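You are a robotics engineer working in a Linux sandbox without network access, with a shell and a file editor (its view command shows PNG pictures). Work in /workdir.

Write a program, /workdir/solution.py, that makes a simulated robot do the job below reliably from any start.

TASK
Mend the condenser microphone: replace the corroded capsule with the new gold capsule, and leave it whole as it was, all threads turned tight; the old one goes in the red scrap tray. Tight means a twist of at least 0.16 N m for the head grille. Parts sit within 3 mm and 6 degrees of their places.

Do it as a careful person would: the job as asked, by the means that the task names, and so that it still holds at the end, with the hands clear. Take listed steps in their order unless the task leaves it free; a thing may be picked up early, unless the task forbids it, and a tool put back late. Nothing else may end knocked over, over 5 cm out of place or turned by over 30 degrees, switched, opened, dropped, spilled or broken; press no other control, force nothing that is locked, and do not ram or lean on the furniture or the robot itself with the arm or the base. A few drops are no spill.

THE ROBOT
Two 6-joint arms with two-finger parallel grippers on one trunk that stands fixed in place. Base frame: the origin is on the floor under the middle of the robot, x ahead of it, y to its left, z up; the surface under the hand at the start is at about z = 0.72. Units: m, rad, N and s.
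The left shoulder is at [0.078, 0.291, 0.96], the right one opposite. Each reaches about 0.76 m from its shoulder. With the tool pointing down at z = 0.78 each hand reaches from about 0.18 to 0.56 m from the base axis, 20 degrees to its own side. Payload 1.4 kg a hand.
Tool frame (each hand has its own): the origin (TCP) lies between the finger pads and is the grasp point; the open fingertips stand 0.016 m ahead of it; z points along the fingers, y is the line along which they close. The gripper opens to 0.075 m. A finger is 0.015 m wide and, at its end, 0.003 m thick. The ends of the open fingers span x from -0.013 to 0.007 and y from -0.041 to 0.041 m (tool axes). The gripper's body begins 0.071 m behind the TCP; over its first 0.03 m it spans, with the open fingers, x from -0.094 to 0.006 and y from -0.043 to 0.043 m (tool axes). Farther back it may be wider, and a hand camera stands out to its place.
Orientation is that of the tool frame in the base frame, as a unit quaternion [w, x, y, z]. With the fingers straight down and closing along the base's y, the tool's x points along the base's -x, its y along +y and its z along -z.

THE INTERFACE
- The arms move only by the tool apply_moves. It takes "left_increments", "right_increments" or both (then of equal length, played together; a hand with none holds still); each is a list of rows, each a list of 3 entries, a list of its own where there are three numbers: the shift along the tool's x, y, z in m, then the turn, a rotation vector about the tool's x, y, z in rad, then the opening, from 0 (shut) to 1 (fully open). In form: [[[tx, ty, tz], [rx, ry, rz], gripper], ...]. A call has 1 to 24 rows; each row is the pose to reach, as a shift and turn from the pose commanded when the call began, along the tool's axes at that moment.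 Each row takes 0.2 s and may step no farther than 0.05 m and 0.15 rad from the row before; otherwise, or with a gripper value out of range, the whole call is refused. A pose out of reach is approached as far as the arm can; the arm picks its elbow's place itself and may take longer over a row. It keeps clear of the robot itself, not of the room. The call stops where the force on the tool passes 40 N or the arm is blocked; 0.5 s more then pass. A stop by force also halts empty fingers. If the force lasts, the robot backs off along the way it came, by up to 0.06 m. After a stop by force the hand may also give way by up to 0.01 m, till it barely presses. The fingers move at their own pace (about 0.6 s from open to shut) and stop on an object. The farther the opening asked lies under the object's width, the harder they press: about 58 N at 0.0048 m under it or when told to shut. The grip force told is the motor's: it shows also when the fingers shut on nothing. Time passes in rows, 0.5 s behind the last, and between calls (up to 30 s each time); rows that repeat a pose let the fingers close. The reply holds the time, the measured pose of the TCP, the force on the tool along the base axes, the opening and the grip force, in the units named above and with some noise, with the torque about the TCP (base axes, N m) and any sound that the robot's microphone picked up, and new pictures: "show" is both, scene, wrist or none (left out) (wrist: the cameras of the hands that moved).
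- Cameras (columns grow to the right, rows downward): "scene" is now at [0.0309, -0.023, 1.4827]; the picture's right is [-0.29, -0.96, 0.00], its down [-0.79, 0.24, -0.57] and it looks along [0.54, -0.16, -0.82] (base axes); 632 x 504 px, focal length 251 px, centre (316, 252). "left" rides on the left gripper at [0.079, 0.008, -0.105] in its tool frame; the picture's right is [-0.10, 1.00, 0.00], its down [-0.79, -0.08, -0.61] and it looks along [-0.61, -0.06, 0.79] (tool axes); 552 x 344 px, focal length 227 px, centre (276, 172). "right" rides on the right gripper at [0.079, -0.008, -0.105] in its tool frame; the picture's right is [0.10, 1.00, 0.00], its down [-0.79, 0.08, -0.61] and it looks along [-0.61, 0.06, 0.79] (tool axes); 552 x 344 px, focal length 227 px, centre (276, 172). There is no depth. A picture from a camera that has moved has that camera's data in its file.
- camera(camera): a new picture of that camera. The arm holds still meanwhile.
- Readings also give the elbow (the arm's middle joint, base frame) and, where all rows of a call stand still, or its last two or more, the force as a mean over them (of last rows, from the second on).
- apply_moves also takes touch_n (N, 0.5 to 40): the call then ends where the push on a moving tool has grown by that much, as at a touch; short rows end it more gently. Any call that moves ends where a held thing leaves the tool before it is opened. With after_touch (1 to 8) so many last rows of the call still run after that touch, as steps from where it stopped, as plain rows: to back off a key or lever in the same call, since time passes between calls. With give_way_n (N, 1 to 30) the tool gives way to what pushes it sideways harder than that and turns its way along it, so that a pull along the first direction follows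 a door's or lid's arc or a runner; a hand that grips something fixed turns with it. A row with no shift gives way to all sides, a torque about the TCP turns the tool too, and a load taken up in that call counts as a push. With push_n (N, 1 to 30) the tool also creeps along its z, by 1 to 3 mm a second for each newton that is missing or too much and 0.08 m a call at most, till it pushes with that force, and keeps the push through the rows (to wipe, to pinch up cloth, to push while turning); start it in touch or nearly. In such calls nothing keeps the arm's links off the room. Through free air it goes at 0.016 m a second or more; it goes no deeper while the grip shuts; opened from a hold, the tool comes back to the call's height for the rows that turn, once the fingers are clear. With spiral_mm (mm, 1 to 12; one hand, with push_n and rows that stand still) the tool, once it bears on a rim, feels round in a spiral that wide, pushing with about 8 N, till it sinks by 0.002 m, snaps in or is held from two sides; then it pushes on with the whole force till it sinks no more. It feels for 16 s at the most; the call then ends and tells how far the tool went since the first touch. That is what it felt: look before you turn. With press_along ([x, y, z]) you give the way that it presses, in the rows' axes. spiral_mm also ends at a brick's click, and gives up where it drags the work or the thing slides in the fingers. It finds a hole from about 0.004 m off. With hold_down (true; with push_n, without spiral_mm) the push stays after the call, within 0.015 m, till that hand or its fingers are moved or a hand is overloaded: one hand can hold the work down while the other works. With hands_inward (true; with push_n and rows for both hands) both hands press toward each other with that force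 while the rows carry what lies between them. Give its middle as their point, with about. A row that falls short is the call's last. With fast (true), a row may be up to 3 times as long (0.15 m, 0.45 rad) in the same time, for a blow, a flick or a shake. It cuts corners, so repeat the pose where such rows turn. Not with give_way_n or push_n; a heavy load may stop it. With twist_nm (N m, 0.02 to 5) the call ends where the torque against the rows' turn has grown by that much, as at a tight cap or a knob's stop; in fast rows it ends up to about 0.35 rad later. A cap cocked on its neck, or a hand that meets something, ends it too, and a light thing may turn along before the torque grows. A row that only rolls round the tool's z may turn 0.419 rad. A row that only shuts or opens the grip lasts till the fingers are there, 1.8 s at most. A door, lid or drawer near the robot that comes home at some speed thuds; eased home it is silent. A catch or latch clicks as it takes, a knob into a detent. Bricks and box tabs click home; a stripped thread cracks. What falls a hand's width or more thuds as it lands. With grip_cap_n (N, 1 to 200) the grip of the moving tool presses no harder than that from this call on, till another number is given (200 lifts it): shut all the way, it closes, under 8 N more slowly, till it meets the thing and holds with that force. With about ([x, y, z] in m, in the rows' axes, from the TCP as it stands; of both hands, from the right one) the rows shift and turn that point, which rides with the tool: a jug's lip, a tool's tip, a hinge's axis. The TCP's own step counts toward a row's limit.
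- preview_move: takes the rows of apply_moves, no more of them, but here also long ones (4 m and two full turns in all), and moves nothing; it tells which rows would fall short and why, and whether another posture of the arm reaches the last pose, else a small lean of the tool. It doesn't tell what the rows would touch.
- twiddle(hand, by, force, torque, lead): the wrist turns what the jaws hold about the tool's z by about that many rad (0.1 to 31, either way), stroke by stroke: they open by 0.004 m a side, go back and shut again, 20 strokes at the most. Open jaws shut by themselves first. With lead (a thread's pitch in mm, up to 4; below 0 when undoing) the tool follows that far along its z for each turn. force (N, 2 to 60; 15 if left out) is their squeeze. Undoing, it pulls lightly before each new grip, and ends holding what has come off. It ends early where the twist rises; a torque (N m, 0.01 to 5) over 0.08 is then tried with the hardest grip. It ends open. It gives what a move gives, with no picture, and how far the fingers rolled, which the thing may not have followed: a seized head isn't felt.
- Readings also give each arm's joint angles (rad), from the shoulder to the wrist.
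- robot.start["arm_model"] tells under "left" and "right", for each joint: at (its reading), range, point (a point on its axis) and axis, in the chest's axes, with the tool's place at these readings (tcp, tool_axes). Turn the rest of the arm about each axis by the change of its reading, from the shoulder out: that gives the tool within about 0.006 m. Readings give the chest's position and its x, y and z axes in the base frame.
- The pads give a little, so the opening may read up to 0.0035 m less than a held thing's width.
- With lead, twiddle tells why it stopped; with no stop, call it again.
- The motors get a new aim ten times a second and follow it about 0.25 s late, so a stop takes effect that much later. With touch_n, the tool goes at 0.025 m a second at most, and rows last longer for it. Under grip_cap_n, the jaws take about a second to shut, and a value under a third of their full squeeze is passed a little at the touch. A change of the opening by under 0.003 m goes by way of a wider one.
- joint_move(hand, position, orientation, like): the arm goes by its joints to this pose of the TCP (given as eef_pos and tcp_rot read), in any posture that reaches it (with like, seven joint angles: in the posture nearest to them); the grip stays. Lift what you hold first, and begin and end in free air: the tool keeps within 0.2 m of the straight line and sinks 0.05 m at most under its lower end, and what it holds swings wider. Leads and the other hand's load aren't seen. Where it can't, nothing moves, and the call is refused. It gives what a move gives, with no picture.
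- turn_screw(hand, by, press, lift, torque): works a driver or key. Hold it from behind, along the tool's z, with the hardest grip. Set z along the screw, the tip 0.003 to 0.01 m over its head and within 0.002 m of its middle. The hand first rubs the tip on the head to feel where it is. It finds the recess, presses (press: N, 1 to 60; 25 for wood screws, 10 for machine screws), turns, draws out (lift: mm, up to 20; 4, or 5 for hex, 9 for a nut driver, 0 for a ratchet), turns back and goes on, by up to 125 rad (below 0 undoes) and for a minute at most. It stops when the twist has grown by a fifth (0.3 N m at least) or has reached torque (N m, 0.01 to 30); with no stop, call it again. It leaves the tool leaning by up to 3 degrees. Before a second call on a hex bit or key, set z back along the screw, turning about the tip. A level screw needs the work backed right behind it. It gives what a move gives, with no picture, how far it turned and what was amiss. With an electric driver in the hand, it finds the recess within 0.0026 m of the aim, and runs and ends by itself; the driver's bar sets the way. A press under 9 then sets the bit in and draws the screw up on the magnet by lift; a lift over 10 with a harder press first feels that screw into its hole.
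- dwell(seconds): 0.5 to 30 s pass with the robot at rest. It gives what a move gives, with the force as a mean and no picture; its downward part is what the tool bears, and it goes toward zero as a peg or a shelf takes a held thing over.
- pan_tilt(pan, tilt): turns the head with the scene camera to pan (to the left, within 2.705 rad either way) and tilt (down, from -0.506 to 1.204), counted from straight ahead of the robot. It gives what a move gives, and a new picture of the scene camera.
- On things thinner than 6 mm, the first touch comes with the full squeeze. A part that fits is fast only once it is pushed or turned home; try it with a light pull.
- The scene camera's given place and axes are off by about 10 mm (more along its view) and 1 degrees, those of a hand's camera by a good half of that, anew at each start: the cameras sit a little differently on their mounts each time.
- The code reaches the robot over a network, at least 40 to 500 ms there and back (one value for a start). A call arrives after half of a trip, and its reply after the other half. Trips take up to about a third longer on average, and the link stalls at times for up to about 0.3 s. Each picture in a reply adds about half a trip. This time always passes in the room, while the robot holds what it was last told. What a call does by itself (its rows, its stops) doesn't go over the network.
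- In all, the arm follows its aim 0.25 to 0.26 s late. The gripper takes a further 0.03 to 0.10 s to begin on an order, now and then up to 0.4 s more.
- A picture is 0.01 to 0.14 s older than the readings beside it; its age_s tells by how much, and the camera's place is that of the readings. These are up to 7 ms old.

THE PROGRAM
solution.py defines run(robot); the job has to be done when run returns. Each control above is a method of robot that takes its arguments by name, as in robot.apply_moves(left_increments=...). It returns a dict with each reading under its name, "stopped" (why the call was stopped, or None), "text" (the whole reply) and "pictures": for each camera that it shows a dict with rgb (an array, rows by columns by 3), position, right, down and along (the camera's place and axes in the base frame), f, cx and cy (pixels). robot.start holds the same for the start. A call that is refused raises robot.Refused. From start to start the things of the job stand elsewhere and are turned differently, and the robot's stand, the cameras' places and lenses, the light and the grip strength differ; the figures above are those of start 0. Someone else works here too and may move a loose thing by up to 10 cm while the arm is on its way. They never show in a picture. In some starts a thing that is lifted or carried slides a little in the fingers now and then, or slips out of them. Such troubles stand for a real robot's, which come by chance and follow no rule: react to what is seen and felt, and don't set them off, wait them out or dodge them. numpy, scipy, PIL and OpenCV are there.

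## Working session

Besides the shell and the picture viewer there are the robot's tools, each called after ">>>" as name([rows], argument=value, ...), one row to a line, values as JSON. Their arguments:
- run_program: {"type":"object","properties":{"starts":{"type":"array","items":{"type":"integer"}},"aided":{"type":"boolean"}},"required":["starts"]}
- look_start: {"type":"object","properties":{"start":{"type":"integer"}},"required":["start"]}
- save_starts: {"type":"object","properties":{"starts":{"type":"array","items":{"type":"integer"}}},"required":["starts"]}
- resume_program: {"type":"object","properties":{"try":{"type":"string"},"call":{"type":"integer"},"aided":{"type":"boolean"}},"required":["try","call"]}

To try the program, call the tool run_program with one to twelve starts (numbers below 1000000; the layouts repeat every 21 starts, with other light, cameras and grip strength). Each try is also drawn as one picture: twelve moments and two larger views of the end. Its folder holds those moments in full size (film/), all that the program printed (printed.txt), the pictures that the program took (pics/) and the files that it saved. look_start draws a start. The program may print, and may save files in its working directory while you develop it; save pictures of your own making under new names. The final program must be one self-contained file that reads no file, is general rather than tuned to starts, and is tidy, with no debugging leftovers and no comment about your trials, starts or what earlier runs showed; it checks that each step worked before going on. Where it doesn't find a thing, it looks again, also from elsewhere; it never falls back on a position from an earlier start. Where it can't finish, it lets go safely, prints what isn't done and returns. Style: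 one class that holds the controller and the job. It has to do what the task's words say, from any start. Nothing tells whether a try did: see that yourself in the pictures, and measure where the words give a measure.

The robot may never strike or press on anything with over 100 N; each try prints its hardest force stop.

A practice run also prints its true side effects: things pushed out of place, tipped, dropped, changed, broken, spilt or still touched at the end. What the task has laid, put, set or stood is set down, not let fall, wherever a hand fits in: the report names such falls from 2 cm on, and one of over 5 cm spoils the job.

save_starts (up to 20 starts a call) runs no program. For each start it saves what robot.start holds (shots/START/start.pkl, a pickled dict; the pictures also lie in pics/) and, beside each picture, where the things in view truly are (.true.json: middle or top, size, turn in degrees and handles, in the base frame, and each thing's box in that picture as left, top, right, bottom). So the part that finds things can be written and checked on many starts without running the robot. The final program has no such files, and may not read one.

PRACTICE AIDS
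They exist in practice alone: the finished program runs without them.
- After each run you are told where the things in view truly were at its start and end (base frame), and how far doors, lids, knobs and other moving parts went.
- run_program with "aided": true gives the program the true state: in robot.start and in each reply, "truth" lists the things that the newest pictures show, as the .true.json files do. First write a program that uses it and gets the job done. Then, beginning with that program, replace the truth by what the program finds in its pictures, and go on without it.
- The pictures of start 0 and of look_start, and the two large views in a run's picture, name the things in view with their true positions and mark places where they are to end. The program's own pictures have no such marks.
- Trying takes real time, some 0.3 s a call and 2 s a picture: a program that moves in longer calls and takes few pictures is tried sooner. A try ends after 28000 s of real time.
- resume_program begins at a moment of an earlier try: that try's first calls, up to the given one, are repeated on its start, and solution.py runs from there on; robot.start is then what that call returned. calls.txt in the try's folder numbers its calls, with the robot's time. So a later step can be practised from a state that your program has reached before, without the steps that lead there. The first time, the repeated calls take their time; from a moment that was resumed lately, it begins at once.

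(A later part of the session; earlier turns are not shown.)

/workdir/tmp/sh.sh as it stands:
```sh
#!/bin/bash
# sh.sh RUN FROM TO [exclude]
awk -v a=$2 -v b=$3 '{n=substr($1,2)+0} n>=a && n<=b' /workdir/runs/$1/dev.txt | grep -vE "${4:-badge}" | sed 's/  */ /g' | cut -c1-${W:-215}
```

```bash
cd /workdir && tmp/sh.sh 031_start120 40 142 "badge|swing" | cut -c1-200
```

```text
[41 t=136] grasp grille p [0.5506 0.2278 0.8388] z [ 0.003 0.013 -1. ] dq [ 0 -6 0 -4 -15 -12] roll -1.888 F [-2.4, 0.4, -0.7] w 0.049
[43 t=143] screw 1.9 p [0.528 0.1455 0.8385] z [-0. 0.007 -1. ] dq [ 0 -4 0 -7 -8 45] roll 1.855 F [0.6, 0.7, -0.3] w 0.049
[46 t=150] grasp grille p [0.5492 0.2267 0.8392] z [-0. 0.01 -1. ] dq [ -1 -3 -4 -6 -11 -12] roll -1.888 F [3.4, -1.2, 0.8] w 0.0496
[48 t=158] screw 1.9 p [0.5275 0.1469 0.8383] z [-0.001 0.015 -1. ] dq [ -1 -3 -2 -9 -15 43] roll 1.857 F [3.2, -0.3, 0.6] w 0.0495
[51 t=165] grasp grille p [0.5502 0.2289 0.8397] z [-0. 0.014 -1. ] dq [ 2 -6 3 -11 -15 -8] roll -1.892 F [-4.3, 0.7, 0.5] w 0.049
[53 t=172] screw 1.9 p [0.5282 0.1462 0.8391] z [ 0. 0.009 -1. ] dq [ 0 -4 1 -9 -10 46] roll 1.854 F [-0.2, 0.1, -0.4] w 0.049
[56 t=179] grasp grille p [0.5496 0.2268 0.8399] z [ 0. 0.011 -1. ] dq [ -2 -4 1 -10 -12 -14] roll -1.886 F [-1.5, 1.5, 0.1] w 0.0492
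[58 t=186] screw 1.9 p [0.5277 0.1467 0.8395] z [-0.001 0.01 -1. ] dq [ 1 -2 -1 -10 -10 46] roll 1.854 F [3.0, -1.2, -0.2] w 0.0493
[61 t=194] grasp grille p [0.5495 0.2274 0.8403] z [-0. 0.012 -1. ] dq [ -1 -3 1 -11 -13 -12] roll -1.888 F [-1.9, 0.1, 0.8] w 0.0492
[62 t=197] screw 0.0 p [0.483 0.2026 0.8403] z [-0.004 0.008 -1. ] dq [ 1 -1 -2 -12 -8 42] roll -0.042 F [3.4, -1.0, 1.4] w 0.0492
[67 t=204] lift 0.008 p [0.4842 0.2027 0.8547] z [ 0.008 0.006 -1. ] dq [ 1 -15 1 -5 -1 -1] roll -0.03 F [-0.2, -0.1, -1.0] w 0.0492
[67 t=204] comes_free True p [0.4842 0.2027 0.8547] z [ 0.008 0.006 -1. ] dq [ 1 -15 1 -5 -1 -1] roll -0.03 F [-0.2, -0.1, -1.0] w 0.0492
[68 t=206] lift 0.058 p [0.4832 0.2032 0.9019] z [-0.014 0.011 -1. ] dq [ 0 -33 -1 0 -1 0] roll -0.03 F [1.5, -0.3, -1.9] w 0.0492
[69 t=207] hold grille sup 0.70 [-45.4 -0. -11.2] up [ 0.003 0. -1. ] T[0.51, 0.19, 0.917] y3.0 t1 d[17.2 0.9 -4.5] yaw0 tilt0.9
[69 t=207] track microphone True sup 0.70 moved [0.6 2.1 0.4] T[0.512, 0.19, 0.777] y-101.0 t0 d[15.1 0.6 -4.8] yaw-0 tilt0.9
[69 t=207] rider corroded capsule True sup 0.69 rel [ -0.2 -0.6 138.6] T[0.512, 0.19, 0.85] y-101.0 t0 d[15.8 0.7 -3.2] yaw75 tilt1.3
[69 t=207] == ADVANCE [('micr', 'table', False), ('gril', 'hand', False), ('corr', 'mic', False), ('gold', 'table', False)] cpu 19
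[69 t=207] set_down left 
[70 t=213] go p [0.3405 0.1511 0.7992] z [ 0.016 -0.003 -1. ] dq [ -1 20 8 -18 -5 5] roll 0.197 F [-0.4, 0.6, -0.5] w 0.0492
[70 t=213] land left table
[71 t=215] come_down 0.045 p [0.3357 0.1535 0.7403] z [-0.001 0.005 -1. ] dq [ 0 -5 -10 6 -5 1] roll 0.202 F [-1.0, -1.2, -0.4] w 0.0492
[72 t=216] hold grille sup 0.65 [-45.5 -0.1 -11.1] up [ 0.004 -0.002 -1. ] T[0.367, 0.141, 0.756] y3.0 t1 d[12.5 0.2 -4.6] yaw-0 tilt0.4
[73 t=219] lower 0.0093 p [0.3342 0.154 0.7384] z [-0.008 0.009 -1. ] dq [ 0 44 -8 3 -5 1] roll 0.202 F [-1.8, 1.8, 6.5] w 0.0492
[75 t=222] let_go table 0.07 p [0.3346 0.1539 0.7387] z [-0.005 0.01 -1. ] dq [-1 -5 -4 2 -3 -1] roll 0.202 F [0.2, 0.5, -0.1] w 0.0702
[76 t=225] lift 0.075 p [0.3373 0.1527 0.815 ] z [-0.003 0.007 -1. ] dq [ 2 -8 5 -3 1 3] roll 0.2 F [0.9, 0.2, 0.1] w 0.0702
[77 t=226] track grille True sup 0.85 moved [-0.7 0.2 0.7] T[0.367, 0.141, 0.753] y3.0 t0 d[10.6 0.7 -2.8] yaw-0 tilt0.6
[77 t=226] == ADVANCE [('micr', 'table', False), ('gril', 'table', False), ('corr', 'mic', False), ('gold', 'table', False)] cpu 20
[77 t=226] plan left corroded capsule in_tray None 2.1s
[77 t=226] plan right corroded capsule in_tray (np.float64(3.99), array([-0.002, 0. , 0.004]), array([-0.59, 0.56, -0.58])) 0.9s
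[77 t=226] plan_halfway corroded capsule 
[77 t=226] pick left corroded capsule 
[78 t=233] go 0.054 p [0.5164 0.1961 0.925 ] z [ 0.206 -0.054 -0.977] dq [ -4 20 -17 15 -19 -10] roll -0.012 F [-5.2, 1.8, -1.9] w 0.0541
[79 t=234] track microphone True sup 0.73 moved [0.2 0. 0.3] T[0.512, 0.19, 0.777] y-101.0 t0 d[15.2 0.4 -4.5] yaw-0 tilt0.7
[79 t=234] rider corroded capsule True sup 0.92 rel [ 0.1 -0.1 138.2] T[0.512, 0.19, 0.85] y-101.0 t0 d[16. 0.7 -3.3] yaw78 tilt1.0
[80 t=238] come_down 0.06 p [0.5262 0.1913 0.8628] z [ 0.19 -0.048 -0.981] dq [-1 7 -8 3 -2 7] roll 0.025 F [-2.0, 1.1, -0.5] w 0.0541
[81 t=239] track microphone True sup 0.83 moved [-0.1 0.1 -0.2] T[0.512, 0.19, 0.777] y-101.0 t0 d[15. 0.4 -4.7] yaw-0 tilt0.5
[81 t=239] rider corroded capsule True sup 0.93 rel [ 0.1 0. 137.9] T[0.512, 0.19, 0.85] y-101.0 t0 d[15.5 0.6 -3.8] yaw79 tilt0.7
[83 t=250] settle 0.0018 2 miss [ 0.2 0.2 -1. ] p [0.5248 0.191 0.8583] z [ 0.187 -0.043 -0.981] dq [-1 3 -7 3 -1 0] roll 0.045 F [-2.4, 0.1, -0.1] w 0.0541
[84 t=251] track microphone True sup 0.85 moved [-0.2 -0.3 0.1] T[0.512, 0.19, 0.777] y-101.0 t0 d[14.8 0.2 -4.6] yaw-0 tilt0.5
[84 t=251] rider corroded capsule True sup 0.95 rel [ 0.1 0. 137.9] T[0.512, 0.19, 0.85] y-101.0 t0 d[15.4 0.5 -3.7] yaw79 tilt0.7
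[85 t=254] grasp corroded capsule p [0.5249 0.1909 0.8584] z [ 0.187 -0.043 -0.981] dq [-1 3 -7 3 -1 1] roll 0.045 F [-2.0, 0.4, 0.5] w 0.0325
[86 t=256] > apply_moves heard: pop
[86 t=256] lift 0.06 p [0.523 0.1907 0.9116] z [ 0.173 -0.039 -0.984] dq [ -2 -18 3 -8 -2 -1] roll 0.045 F [4.2, -0.5, 0.3] w 0.0325
[87 t=257] hold corroded capsule sup 0.93 [-1.7 0. 4.8] up [-0.193 0.003 -0.981] T[0.509, 0.19, 0.903] y-101.0 t1 d[16.3 0.1 -3.4] yaw79 tilt1.0
[87 t=257] set_down left 
[88 t=262] go p [0.3596 0.0096 0.7917] z [-0.011 -0.154 -0.988] dq [ 5 -35 8 -15 -18 -11] roll -0.745 F [4.2, -4.5, -2.0] w 0.0325
[88 t=262] land left table
[89 t=265] come_down 0.045 p [0.3602 0.0055 0.7541] z [ 0.004 -0.182 -0.983] dq [ 1 -1 -5 -4 -10 -4] roll -0.752 F [-2.2, 1.9, 0.5] w 0.0325
[90 t=266] hold corroded capsule sup 0.82 [-1.8 0. 4.9] up [-0.209 0.003 -0.978] T[0.349, 0.004, 0.745] y-180.0 t2 d[11.2 -0.9 -2.8] yaw0 tilt1.6
[91 t=268] lower 0.0092 p [0.36 0.0058 0.7537] z [ 0.003 -0.18 -0.984] dq [ 2 48 -5 -5 -10 -3] roll -0.752 F [-1.7, 2.9, 5.8] w 0.0325
[93 t=271] let_go table 0.0525 p [0.3606 0.0055 0.7541] z [ 0.005 -0.182 -0.983] dq [ 0 2 -5 3 -2 -1] roll -0.751 F [-0.3, 0.4, 0.2] w 0.0526
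[94 t=274] lift 0.075 p [0.3581 0.0196 0.825 ] z [-0.003 -0.171 -0.985] dq [-4 -9 -1 -6 -4 -4] roll -0.769 F [0.6, -1.9, -0.5] w 0.0526
[95 t=275] track corroded capsule True sup 0.95 moved [1.1 1.3 0.7] T[0.35, 0.004, 0.744] y-180.0 t0 d[12. 0.5 -1.3] yaw0 tilt0.3
[95 t=275] == ADVANCE [('micr', 'table', False), ('gril', 'table', False), ('corr', 'table', False), ('gold', 'table', False)] cpu 26
[95 t=275] plan left corroded capsule in_tray None 1.0s
[95 t=275] plan right corroded capsule in_tray (np.float64(0.66), array([-0.002, 0. , 0.004]), array([ 0.1, 0. , -1. ])) 0.4s
[96 t=282] go p [0.2556 0.4577 0.9801] z [ 0.202 0.02 -0.979] dq [ 0 -19 12 19 -15 11] roll -0.637 F [2.2, 1.4, 1.5] w 0.0526
[109 t=324] search microphone 13 (np.float64(0.5), array([0.499 , 0.1989, 0.7163]), 'T[0.512, 0.19, 0.777] y-101.0 t0 d[-12.2 9.5 -4.2] yaw-0 tilt1.0')
[109 t=324] pick right corroded capsule 
[111 t=339] go 0.054 p [0.3578 0.007 0.8238] z [-0.022 -0.082 -0.996] dq [ 2 28 -23 -15 24 16] roll -0.552 F [-3.3, -5.3, 0.8] w 0.054
[112 t=340] track corroded capsule True sup 0.86 moved [ 1.8 -0.8 0.6] T[0.35, 0.004, 0.744] y-180.0 t0 d[13.7 -0.4 -0.7] yaw2 tilt0.4
[113 t=344] come_down 0.06 p [0.3613 0.0062 0.7587] z [-0.008 -0.086 -0.996] dq [-5 6 -6 -1 14 -7] roll -0.562 F [-1.3, -2.1, 0.6] w 0.054
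[114 t=344] track corroded capsule True sup 0.75 moved [ 1.1 -1.7 0.7] T[0.35, 0.004, 0.744] y-180.0 t0 d[14.8 -2.1 0. ] yaw1 tilt0.5
[115 t=350] settle 0.0018 2 miss [-0.5 0.8 0.7] p [ 0.3655 -0.0004 0.755 ] z [-0.006 -0.106 -0.994] dq [ 2 -6 -7 1 -1 1] roll -0.564 F [-1.0, -2.0, 0.0] w 0.054
[116 t=351] track corroded capsule True sup 0.58 moved [-0.8 0.1 0.7] T[0.35, 0.004, 0.744] y-180.0 t0 d[14.1 -1.9 0.7] yaw0 tilt0.6
[117 t=353] grasp corroded capsule p [0.3652 0.0001 0.7552] z [-0.006 -0.105 -0.994] dq [ 1 -7 -5 0 -1 1] roll -0.563 F [-0.7, -3.4, 0.7] w 0.0325
[118 t=356] lift 0.06 p [0.3662 0.0015 0.8117] z [-0.004 -0.106 -0.994] dq [ 0 -17 -1 6 -2 2] roll -0.565 F [2.6, 3.7, -1.7] w 0.0325
[119 t=357] hold corroded capsule sup 0.91 [-3.5 0.1 4.2] up [ 0.091 -0.006 -0.996] T[0.352, 0.005, 0.8] y-180.0 t0 d[13.6 -0.8 -0.5] yaw0 tilt1.2
[119 t=357] scrap right 
[120 t=363] go p [ 0.5671 -0.2561 0.8014] z [ 0.613 0.038 -0.789] dq [ -8 -37 13 -27 -20 12] roll 0.093 F [4.0, 1.5, -2.0] w 0.0325
[121 t=364] hold corroded capsule sup 0.84 [-2.5 0.3 3.1] up [ 0.12 0.007 -0.993] T[0.557, -0.253, 0.799] y95.0 t45 d[19.1 -2.1 -3.9] yaw-86 tilt44.8
[121 t=364] search_tray -> True
[121 t=364] land right lost
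[122 t=367] come_down 0.045 p [ 0.5774 -0.2555 0.7538] z [ 0.646 0.049 -0.762] dq [-4 5 -4 -8 -9 4] roll 0.101 F [-1.9, 0.3, -0.7] w 0.0325
[123 t=368] hold corroded capsule sup 0.81 [-3.5 -0.1 4.3] up [ 0.099 -0.015 -0.995] T[0.569, -0.253, 0.754] y95.0 t47 d[19.3 -1.7 -6.4] yaw-85 tilt46.0
[124 t=371] lower 0.0143 p [ 0.5735 -0.256 0.7441] z [ 0.632 0.048 -0.774] dq [ -4 28 -4 -6 -10 4] roll 0.101 F [-3.1, -0.1, 2.4] w 0.0325
[126 t=373] let_go lost 0.0525 p [ 0.574 -0.2547 0.7455] z [ 0.633 0.049 -0.773] dq [-2 -3 -5 -2 -1 1] roll 0.101 F [-0.3, 0.1, -0.2] w 0.0526
[127 t=376] lift 0.075 p [ 0.526 -0.2588 0.8028] z [ 0.634 0.05 -0.772] dq [ 2 -5 -12 8 2 5] roll 0.1 F [0.2, -0.8, -0.7] w 0.0526
[129 t=379] lies_in_tray -> True
[129 t=379] == ADVANCE [('micr', 'table', False), ('gril', 'table', False), ('corr', 'tray', True), ('gold', 'table', False)] cpu 38
[129 t=379] plan left gold capsule in_socket (np.float64(3.39), array([-0.002, 0. , 0.004]), array([-0.59, -0.2 , -0.78])) 0.7s
[129 t=379] plan right gold capsule in_socket (np.float64(5.77), array([-0.002, 0. , 0.011]), array([-0.4 , 0.56, -0.72])) 0.5s
[130 t=384] go p [ 0.2509 -0.452 0.9743] z [ 0.189 -0.011 -0.982] dq [ -5 -13 -24 26 -16 -10] roll -0.606 F [1.4, 0.9, -2.7] w 0.0745
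[130 t=384] pick left gold capsule 
[131 t=390] go 0.054 p [0.5497 0.0968 0.8115] z [ 0.641 -0.168 -0.749] dq [-7 25 2 21 -4 11] roll 0.422 F [-2.1, 1.2, 1.8] w 0.0536
[132 t=391] track gold capsule False sup 0.14 moved [0. 0. 0.] T[0.537, -0.016, 0.735] y-107.0 t72 d[ 44.6 109.4 3.3] yaw90 tilt0.2
[132 t=391] search gold capsule 1 (np.float64(0.63), array([ 0.5569, -0.0115, 0.7291]), 'T[0.537, -0.016, 0.735] y-107.0 t72 d[18.3 -2.3 -8.4] yaw77 tilt69.8')
[132 t=391] !! Setback the gold capsule is not where it was
[132 t=391] retreat
[133 t=394] lift 0.06 False p [0.5116 0.1054 0.8555] z [ 0.636 -0.175 -0.751] dq [ 0 -10 1 -4 8 0] roll 0.432 F [0.9, -0.2, -0.3] w 0.0536
[134 t=397] lift 0.0561 True p [0.512 0.1049 0.9115] z [ 0.639 -0.178 -0.748] dq [ 0 -5 -9 7 1 2] roll 0.43 F [-0.1, 1.0, -0.4] w 0.0536
[134 t=397] == ADVANCE [('micr', 'table', False), ('gril', 'table', False), ('corr', 'tray', True), ('gold', 'lost', False)] cpu 40
[134 t=397] find gold capsule
[135 t=400] go 0.075 p [0.2784 0.2175 0.9735] z [ 0.18 -0.022 -0.983] dq [ -9 -11 14 15 -20 -18] roll 0.176 F [2.5, -2.0, 0.9] w 0.0745
[137 t=405] go 0.075 p [0.3592 0.0282 0.9761] z [ 0.252 0.132 -0.959] dq [ 4 23 -23 21 21 9] roll 1.34 F [-4.3, 4.4, -1.9] w 0.0745
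[139 t=410] go 0.075 p [0.4193 0.4205 0.9653] z [ 0.189 -0.258 -0.947] dq [ -6 -26 5 -10 -20 -22] roll -1.213 F [5.3, 1.6, 1.3] w 0.0745
[140 t=411] search gold capsule 3 (np.float64(0.76), array([ 0.5558, -0.0069, 0.7284]), 'T[0.537, -0.016, 0.735] y-107.0 t72 d[16.9 2.3 -9.3] yaw75 tilt69.4')
[140 t=411] search gold capsule 3 (np.float64(0.76), array([ 0.5558, -0.0069, 0.7284]), 'T[0.537, -0.016, 0.735] y-107.0 t72 d[16.9 2.3 -9.3] yaw75 tilt69.4')
[140 t=411] plan left gold capsule in_socket None 0.4s
[140 t=411] plan right gold capsule in_socket None 0.2s
[140 t=411] plan_halfway gold capsule 
[140 t=411] !! Trouble no way to bring the gold capsule to its place
[140 t=411] stand_clear
[140 t=411] retreat
[141 t=442] go 0.075 p [0.2542 0.4482 0.9821] z [ 0.203 -0.024 -0.979] dq [ -4 -21 17 -17 21 17] roll -0.642 F [3.2, 1.1, 1.8] w 0.0745
[142 t=444] go 0.075 p [ 0.2519 -0.4533 0.9792] z [ 0.201 -0.018 -0.979] dq [ -2 -7 -8 18 -12 -10] roll -0.607 F [0.1, 0.4, -0.7] w 0.0745
[142 t=444] END cpu 68
```

```bash
cd /workdir && tmp/sh.sh 031_start107 44 107 "badge|swing" | cut -c1-200
```

```text
[44 t=140] screw 1.9 p [0.4754 0.0814 0.839 ] z [-0.006 0.011 -1. ] dq [ 3 -8 -1 -12 -9 46] roll 1.854 F [3.1, -0.8, 2.8] w 0.0495
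[47 t=147] grasp grille p [0.5106 0.1574 0.8401] z [-0.002 0.01 -1. ] dq [ 2 -7 -1 -9 -9 -19] roll -1.881 F [-2.2, 1.7, -0.3] w 0.049
[48 t=150] screw 0.0 p [0.4395 0.1433 0.8405] z [-0.013 0.008 -1. ] dq [ 1 -7 -1 -18 -3 42] roll -0.042 F [0.5, -0.5, -0.2] w 0.049
[53 t=156] lift 0.008 p [0.4406 0.1429 0.8527] z [-0.001 0.004 -1. ] dq [ 1 -15 -9 4 -1 -3] roll -0.028 F [2.6, -0.2, -1.2] w 0.049
[53 t=156] comes_free True p [0.4406 0.1429 0.8527] z [-0.001 0.004 -1. ] dq [ 1 -15 -9 4 -1 -3] roll -0.028 F [2.6, -0.2, -1.2] w 0.049
[54 t=158] > apply_moves stopped in row 9 (left hand): the held thing left the tool; the commanded pose is now the measured one
[54 t=158] !! Setback the grille slipped out of the fingers
[54 t=158] retreat
[56 t=161] lift 0.0114 False p [0.4467 0.141 0.9222] z [ 0.018 -0.002 -1. ] dq [-1 -3 11 -1 -1 1] roll -0.03 F [3.4, -1.7, 1.9] w 0.075
[57 t=166] == ADVANCE [('micr', 'table', False), ('gril', 'lost', False), ('corr', 'mic', False), ('gold', 'table', False)] cpu 16
[57 t=166] find grille
[58 t=168] go 0.075 p [0.268 0.22 0.9736] z [ 0.12 -0.037 -0.992] dq [ 3 -19 19 -33 17 30] roll 0.131 F [2.5, -1.7, 2.0] w 0.075
[60 t=172] go 0.075 p [0.3602 0.0285 0.977 ] z [ 0.252 0.13 -0.959] dq [ 7 19 -16 19 23 25] roll 1.326 F [-3.3, 4.7, -2.7] w 0.075
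[62 t=177] go 0.075 p [0.4181 0.4217 0.9642] z [ 0.177 -0.262 -0.949] dq [ -3 -35 14 -23 -21 -13] roll -1.219 F [3.7, 1.8, 1.4] w 0.075
[63 t=178] search grille 3 None
[63 t=178] search grille 3 None
[63 t=178] track microphone True sup 0.63 moved [ 0.1 5.6 -1.2] T[0.483, 0.125, 0.777] y-137.0 t0 d[-2.5 2.4 -4.1] yaw-0 tilt0.4
[63 t=178] rider grille True sup 0.70 rel [ -7. 6.9 132.9] T[0.475, 0.13, 0.854] y-43.0 t12 d[-1.3 4.8 -4.8] yaw0 tilt11.8
[63 t=178] plan left grille aside (np.float64(1.37), array([-0.008, 0. , 0.004]), array([-0.3 , 0. , -0.96])) 3.6s
[63 t=178] pick left grille 
[64 t=189] go 0.075 p [0.434 0.1487 0.9131] z [ 0.341 -0.184 -0.922] dq [ 5 -30 15 -30 21 22] roll 0.347 F [5.4, -0.9, 0.4] w 0.075
[65 t=190] track microphone True sup 0.93 moved [ 0.9 -3.7 2.2] T[0.483, 0.125, 0.777] y-137.0 t0 d[-1.5 -1.3 -2. ] yaw-0 tilt0.4
[65 t=190] rider grille True sup 0.90 rel [ -7.9 5.2 133.5] T[0.475, 0.13, 0.854] y-43.0 t12 d[-1.2 -0.6 -2. ] yaw1 tilt11.6
[66 t=193] come_down 0.075 p [0.4649 0.1248 0.8546] z [ 0.442 -0.131 -0.888] dq [-3 -6 6 -9 21 11] roll 0.393 F [0.9, -1.0, 0.9] w 0.075
[67 t=194] track microphone True sup 0.91 moved [ 0.9 1.8 -0.5] T[0.483, 0.125, 0.777] y-137.0 t0 d[-0.7 0.3 -2.5] yaw0 tilt0.3
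[67 t=194] rider grille False sup 0.43 rel [ -7.9 5.2 133.5] T[0.475, 0.13, 0.854] y-43.0 t12 d[-0.7 0.9 -2.5] yaw1 tilt11.6
[67 t=194] !! Setback the grille is not on the microphone
[67 t=194] retreat
[68 t=197] lift 0.06 False p [0.4389 0.1323 0.9065] z [ 0.437 -0.134 -0.89 ] dq [ 1 -12 -2 -1 5 6] roll 0.393 F [1.6, 0.2, 0.0] w 0.075
[69 t=199] lift 0.0115 True p [0.4394 0.1316 0.9173] z [ 0.438 -0.134 -0.889] dq [-1 -7 -6 4 -1 0] roll 0.393 F [0.6, 0.6, 0.6] w 0.075
[69 t=199] == ADVANCE [('micr', 'table', False), ('gril', 'lost', False), ('corr', 'mic', False), ('gold', 'table', False)] cpu 25
[69 t=199] find grille
[70 t=202] go 0.075 p [0.2795 0.2177 0.972 ] z [ 0.178 -0.024 -0.984] dq [ -5 -16 12 21 -17 -14] roll 0.175 F [2.3, -2.9, 2.4] w 0.075
[72 t=205] go 0.075 p [0.3585 0.0285 0.9775] z [ 0.254 0.128 -0.959] dq [ 4 27 -25 23 23 21] roll 1.33 F [-2.9, 3.8, -2.6] w 0.075
[74 t=210] go 0.075 p [0.4177 0.4214 0.9653] z [ 0.177 -0.259 -0.949] dq [ -4 -33 16 -26 -23 -17] roll -1.215 F [5.9, 0.8, 2.2] w 0.075
[75 t=211] search grille 3 None
[75 t=211] search grille 3 None
[75 t=211] track microphone True sup 0.64 moved [-3.5 -0. -1.4] T[0.483, 0.125, 0.777] y-137.0 t0 d[-4. 0.6 -3.9] yaw-0 tilt0.6
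[75 t=211] rider grille True sup 0.76 rel [ -7.2 6.6 132.5] T[0.475, 0.13, 0.854] y-43.0 t12 d[-2.9 2.9 -4.9] yaw0 tilt11.5
[75 t=211] plan left grille aside (np.float64(1.63), array([-0.008, 0. , 0.004]), array([-0.1, 0. , -1. ])) 4.1s
[75 t=211] pick left grille 
[76 t=221] go 0.075 p [0.4437 0.1527 0.9331] z [ 0.163 -0.238 -0.958] dq [ 0 26 -14 -25 21 19] roll -0.077 F [-3.2, 1.0, -0.8] w 0.075
[77 t=222] track microphone True sup 0.86 moved [ 1.8 -2.6 1. ] T[0.483, 0.125, 0.777] y-137.0 t0 d[-1.9 -2.1 -2.9] yaw-0 tilt0.6
[77 t=222] rider grille True sup 0.56 rel [ -8.2 5.8 134.9] T[0.475, 0.13, 0.854] y-43.0 t12 d[-1.4 -0.8 -1.5] yaw1 tilt9.9
[78 t=225] come_down 0.075 p [0.4641 0.132 0.8546] z [ 0.21 -0.164 -0.964] dq [ 2 -3 -8 -2 14 5] roll -0.005 F [-3.1, 1.0, -1.2] w 0.075
[79 t=226] track microphone True sup 0.93 moved [0.5 0.1 0.2] T[0.483, 0.125, 0.777] y-137.0 t0 d[-1.6 -2.1 -2.8] yaw-0 tilt0.5
[79 t=226] rider grille False sup 0.46 rel [ -8.2 5.8 135. ] T[0.475, 0.13, 0.854] y-43.0 t12 d[-1.4 -0.9 -1.3] yaw1 tilt9.9
[79 t=226] !! Setback the grille is not on the microphone
[79 t=226] retreat
[80 t=229] lift 0.06 False p [0.452 0.1389 0.9106] z [ 0.209 -0.165 -0.964] dq [ -5 -13 -1 3 0 -8] roll -0.007 F [-0.1, -0.5, -1.0] w 0.075
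[80 t=229] == ADVANCE [('micr', 'table', False), ('gril', 'lost', False), ('corr', 'mic', False), ('gold', 'table', False)] cpu 34
[80 t=229] find grille
[81 t=232] go 0.075 p [0.2778 0.2128 0.972 ] z [ 0.164 -0.056 -0.985] dq [ -7 -19 14 20 18 14] roll 0.147 F [3.8, -0.1, 0.1] w 0.075
[83 t=236] go 0.075 p [0.3616 0.0256 0.9753] z [ 0.254 0.128 -0.959] dq [ 4 10 -9 23 23 16] roll 1.335 F [-2.7, 3.1, -1.9] w 0.075
[85 t=241] go 0.075 p [0.4168 0.4216 0.9661] z [ 0.178 -0.26 -0.949] dq [ -2 -29 15 -28 -21 -14] roll -1.218 F [5.3, 1.7, 2.5] w 0.075
[86 t=242] search grille 3 None
[86 t=242] search grille 3 (np.float64(0.69), array([ 0.7752, -0.4415, 0.7444]), 'T[0.475, 0.13, 0.854] y-43.0 t12 d[ 300.2 -571.5 -109.6] yaw-148 tilt90.0')
[86 t=242] plan left corroded capsule in_tray (np.float64(1.44), array([-0.002, 0. , 0.004]), array([ 0.1, 0. , -1. ])) 0.2s
[86 t=242] pick left corroded capsule 
[87 t=248] go 0.054 p [0.4843 0.1145 0.9274] z [ 0.072 0.036 -0.997] dq [ 3 17 -6 17 27 19] roll -1.054 F [-6.3, 3.7, -2.9] w 0.054
[88 t=249] track microphone True sup 0.57 moved [-2.7 1.8 -0.2] T[0.483, 0.125, 0.777] y-137.0 t0 d[-4.1 -0.7 -3. ] yaw-0 tilt0.5
[88 t=249] rider corroded capsule False sup 0.25 rel [ -0.9 0.4 137.8] notruth
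[88 t=249] !! Setback the corroded capsule is not on the microphone
[88 t=249] retreat
[88 t=249] == ADVANCE [('micr', 'table', False), ('gril', 'table', False), ('corr', 'lost', False), ('gold', 'table', False)] cpu 37
[88 t=249] find corroded capsule
[89 t=253] go 0.075 p [0.2687 0.2224 0.9711] z [ 0.132 -0.004 -0.991] dq [-10 -19 9 -24 -20 16] roll 0.145 F [2.6, -1.9, 1.6] w 0.075
[91 t=256] go 0.075 p [0.3602 0.0297 0.9764] z [ 0.25 0.13 -0.959] dq [ 10 23 -22 22 25 23] roll 1.327 F [-4.3, 4.4, -2.0] w 0.075
[93 t=262] go 0.075 p [0.4185 0.4212 0.9647] z [ 0.174 -0.257 -0.951] dq [ -7 -37 20 -27 -27 -19] roll -1.213 F [4.6, 2.6, 2.6] w 0.075
[94 t=262] search_tray -> True
[94 t=262] lies_in_tray -> False
[94 t=262] search corroded capsule 3 None
[94 t=262] search corroded capsule 3 (np.float64(0.6), array([ 0.6899, -0.3109, 0.7242]), 'notruth')
[94 t=262] track microphone True sup 0.57 moved [ 1.3 1.1 -0.9] T[0.483, 0.125, 0.777] y-137.0 t0 d[-3.3 0.9 -3.8] yaw-0 tilt0.5
[94 t=262] rider corroded capsule False sup 0.07 rel [ -1.1 -1.9 138.7] notruth
[94 t=262] track microphone True sup 0.56 moved [ 0.2 -0.6 0.9] T[0.483, 0.125, 0.777] y-137.0 t0 d[-2.8 -0.3 -2.9] yaw0 tilt0.3
[94 t=262] rider corroded capsule False sup 0.22 rel [ -1.8 0.3 137.7] notruth
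[94 t=262] track microphone True sup 0.75 moved [ 2. -1.3 -0.4] T[0.483, 0.125, 0.777] y-137.0 t0 d[-0.8 -1. -3.3] yaw-0 tilt0.6
[94 t=262] rider corroded capsule False sup 0.03 rel [ -4. 0.1 138.1] notruth
[95 t=272] go 0.075 p [0.3 0.0986 0.958 ] z [ 0.027 0.078 -0.997] dq [ 7 -28 11 -12 20 19] roll 1.599 F [3.1, -0.6, 1.8] w 0.075
[97 t=278] go 0.075 p [0.2987 0.4006 0.961 ] z [-0.028 0.017 -0.999] dq [-11 -25 12 -22 -22 -23] roll -1.492 F [3.1, -0.1, 1.2] w 0.075
[99 t=283] go 0.075 p [0.2917 0.0581 0.9889] z [ 0.431 -0.139 -0.892] dq [ 5 17 -26 -25 22 17] roll 0.506 F [-2.0, 3.1, -2.5] w 0.075
[100 t=284] search_tray -> True
[100 t=284] lies_in_tray -> False
[100 t=284] search corroded capsule 6 None
[100 t=284] search corroded capsule 6 None
[100 t=284] track microphone True sup 0.57 moved [-2.1 1.8 -0.7] T[0.483, 0.125, 0.777] y-137.0 t0 d[-3.1 0.8 -4. ] yaw-0 tilt0.5
[100 t=284] rider corroded capsule False sup 0.07 rel [ -1.2 -1.9 138.8] notruth
[100 t=284] track microphone True sup 0.56 moved [ 0.1 -0.5 1.1] T[0.483, 0.125, 0.777] y-137.0 t0 d[-2.8 -0.3 -2.9] yaw0 tilt0.3
[100 t=284] rider corroded capsule False sup 0.22 rel [ -1.8 0.3 137.8] notruth
[100 t=284] track microphone True sup 0.75 moved [ 1.8 -1. -0. ] T[0.483, 0.125, 0.777] y-137.0 t0 d[-0.9 -0.7 -3. ] yaw-0 tilt0.6
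[100 t=284] rider corroded capsule False sup 0.00 rel [ -4. -0.3 137.8] notruth
[100 t=284] track microphone True sup 0.84 moved [-2.4 2.2 -0.6] T[0.483, 0.125, 0.777] y-137.0 t0 d[-3.6 0.8 -3.6] yaw0 tilt0.2
[100 t=284] rider corroded capsule False sup 0.00 rel [ -0.9 -0.8 138.4] notruth
[100 t=284] track microphone True sup 0.89 moved [ 0. -0. -0.4] T[0.483, 0.125, 0.777] y-137.0 t0 d[-3.7 1.2 -4. ] yaw0 tilt0.2
[100 t=284] rider corroded capsule False sup 0.00 rel [ -0.6 -1.8 138.8] notruth
[100 t=284] track microphone True sup 0.59 moved [ 0.7 -3.9 0.9] T[0.483, 0.125, 0.777] y-137.0 t0 d[-2.9 -2.8 -3.1] yaw-0 tilt0.1
[100 t=284] rider corroded capsule False sup 0.35 rel [ -1.5 2.3 137.9] notruth
[101 t=294] go 0.075 p [0.4713 0.1603 0.9756] z [ 0.358 -0.217 -0.908] dq [ -3 25 -35 35 -15 -16] roll -0.239 F [-4.4, 0.7, -2.5] w 0.075
[103 t=298] go 0.075 p [0.4399 0.295 0.9665] z [ 0.29 0.093 -0.953] dq [ -6 -29 10 26 21 23] roll 0.379 F [5.0, -0.7, 1.2] w 0.075
[105 t=302] go 0.075 p [0.2594 0.4559 0.9808] z [ 0.206 0.028 -0.978] dq [-14 -27 15 25 -21 -24] roll -0.599 F [2.8, 1.9, 1.0] w 0.075
[106 t=303] search_tray -> True
[106 t=303] lies_in_tray -> False
[106 t=303] search corroded capsule 9 (np.float64(0.63), array([0.473 , 0.1557, 0.7242]), 'notruth')
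[106 t=303] search corroded capsule 9 None
[106 t=303] plan left corroded capsule in_tray None 0.2s
[106 t=303] plan right corroded capsule in_tray None 0.1s
[106 t=303] plan_halfway corroded capsule 
[106 t=303] !! Trouble no way to bring the corroded capsule to its place
[106 t=303] stand_clear
[106 t=303] retreat
[107 t=324] go 0.075 p [0.2574 0.4552 0.9799] z [ 0.203 0.025 -0.979] dq [-11 -23 9 23 -20 -21] roll -0.602 F [3.1, 0.0, 0.7] w 0.075
[107 t=324] END cpu 69
```

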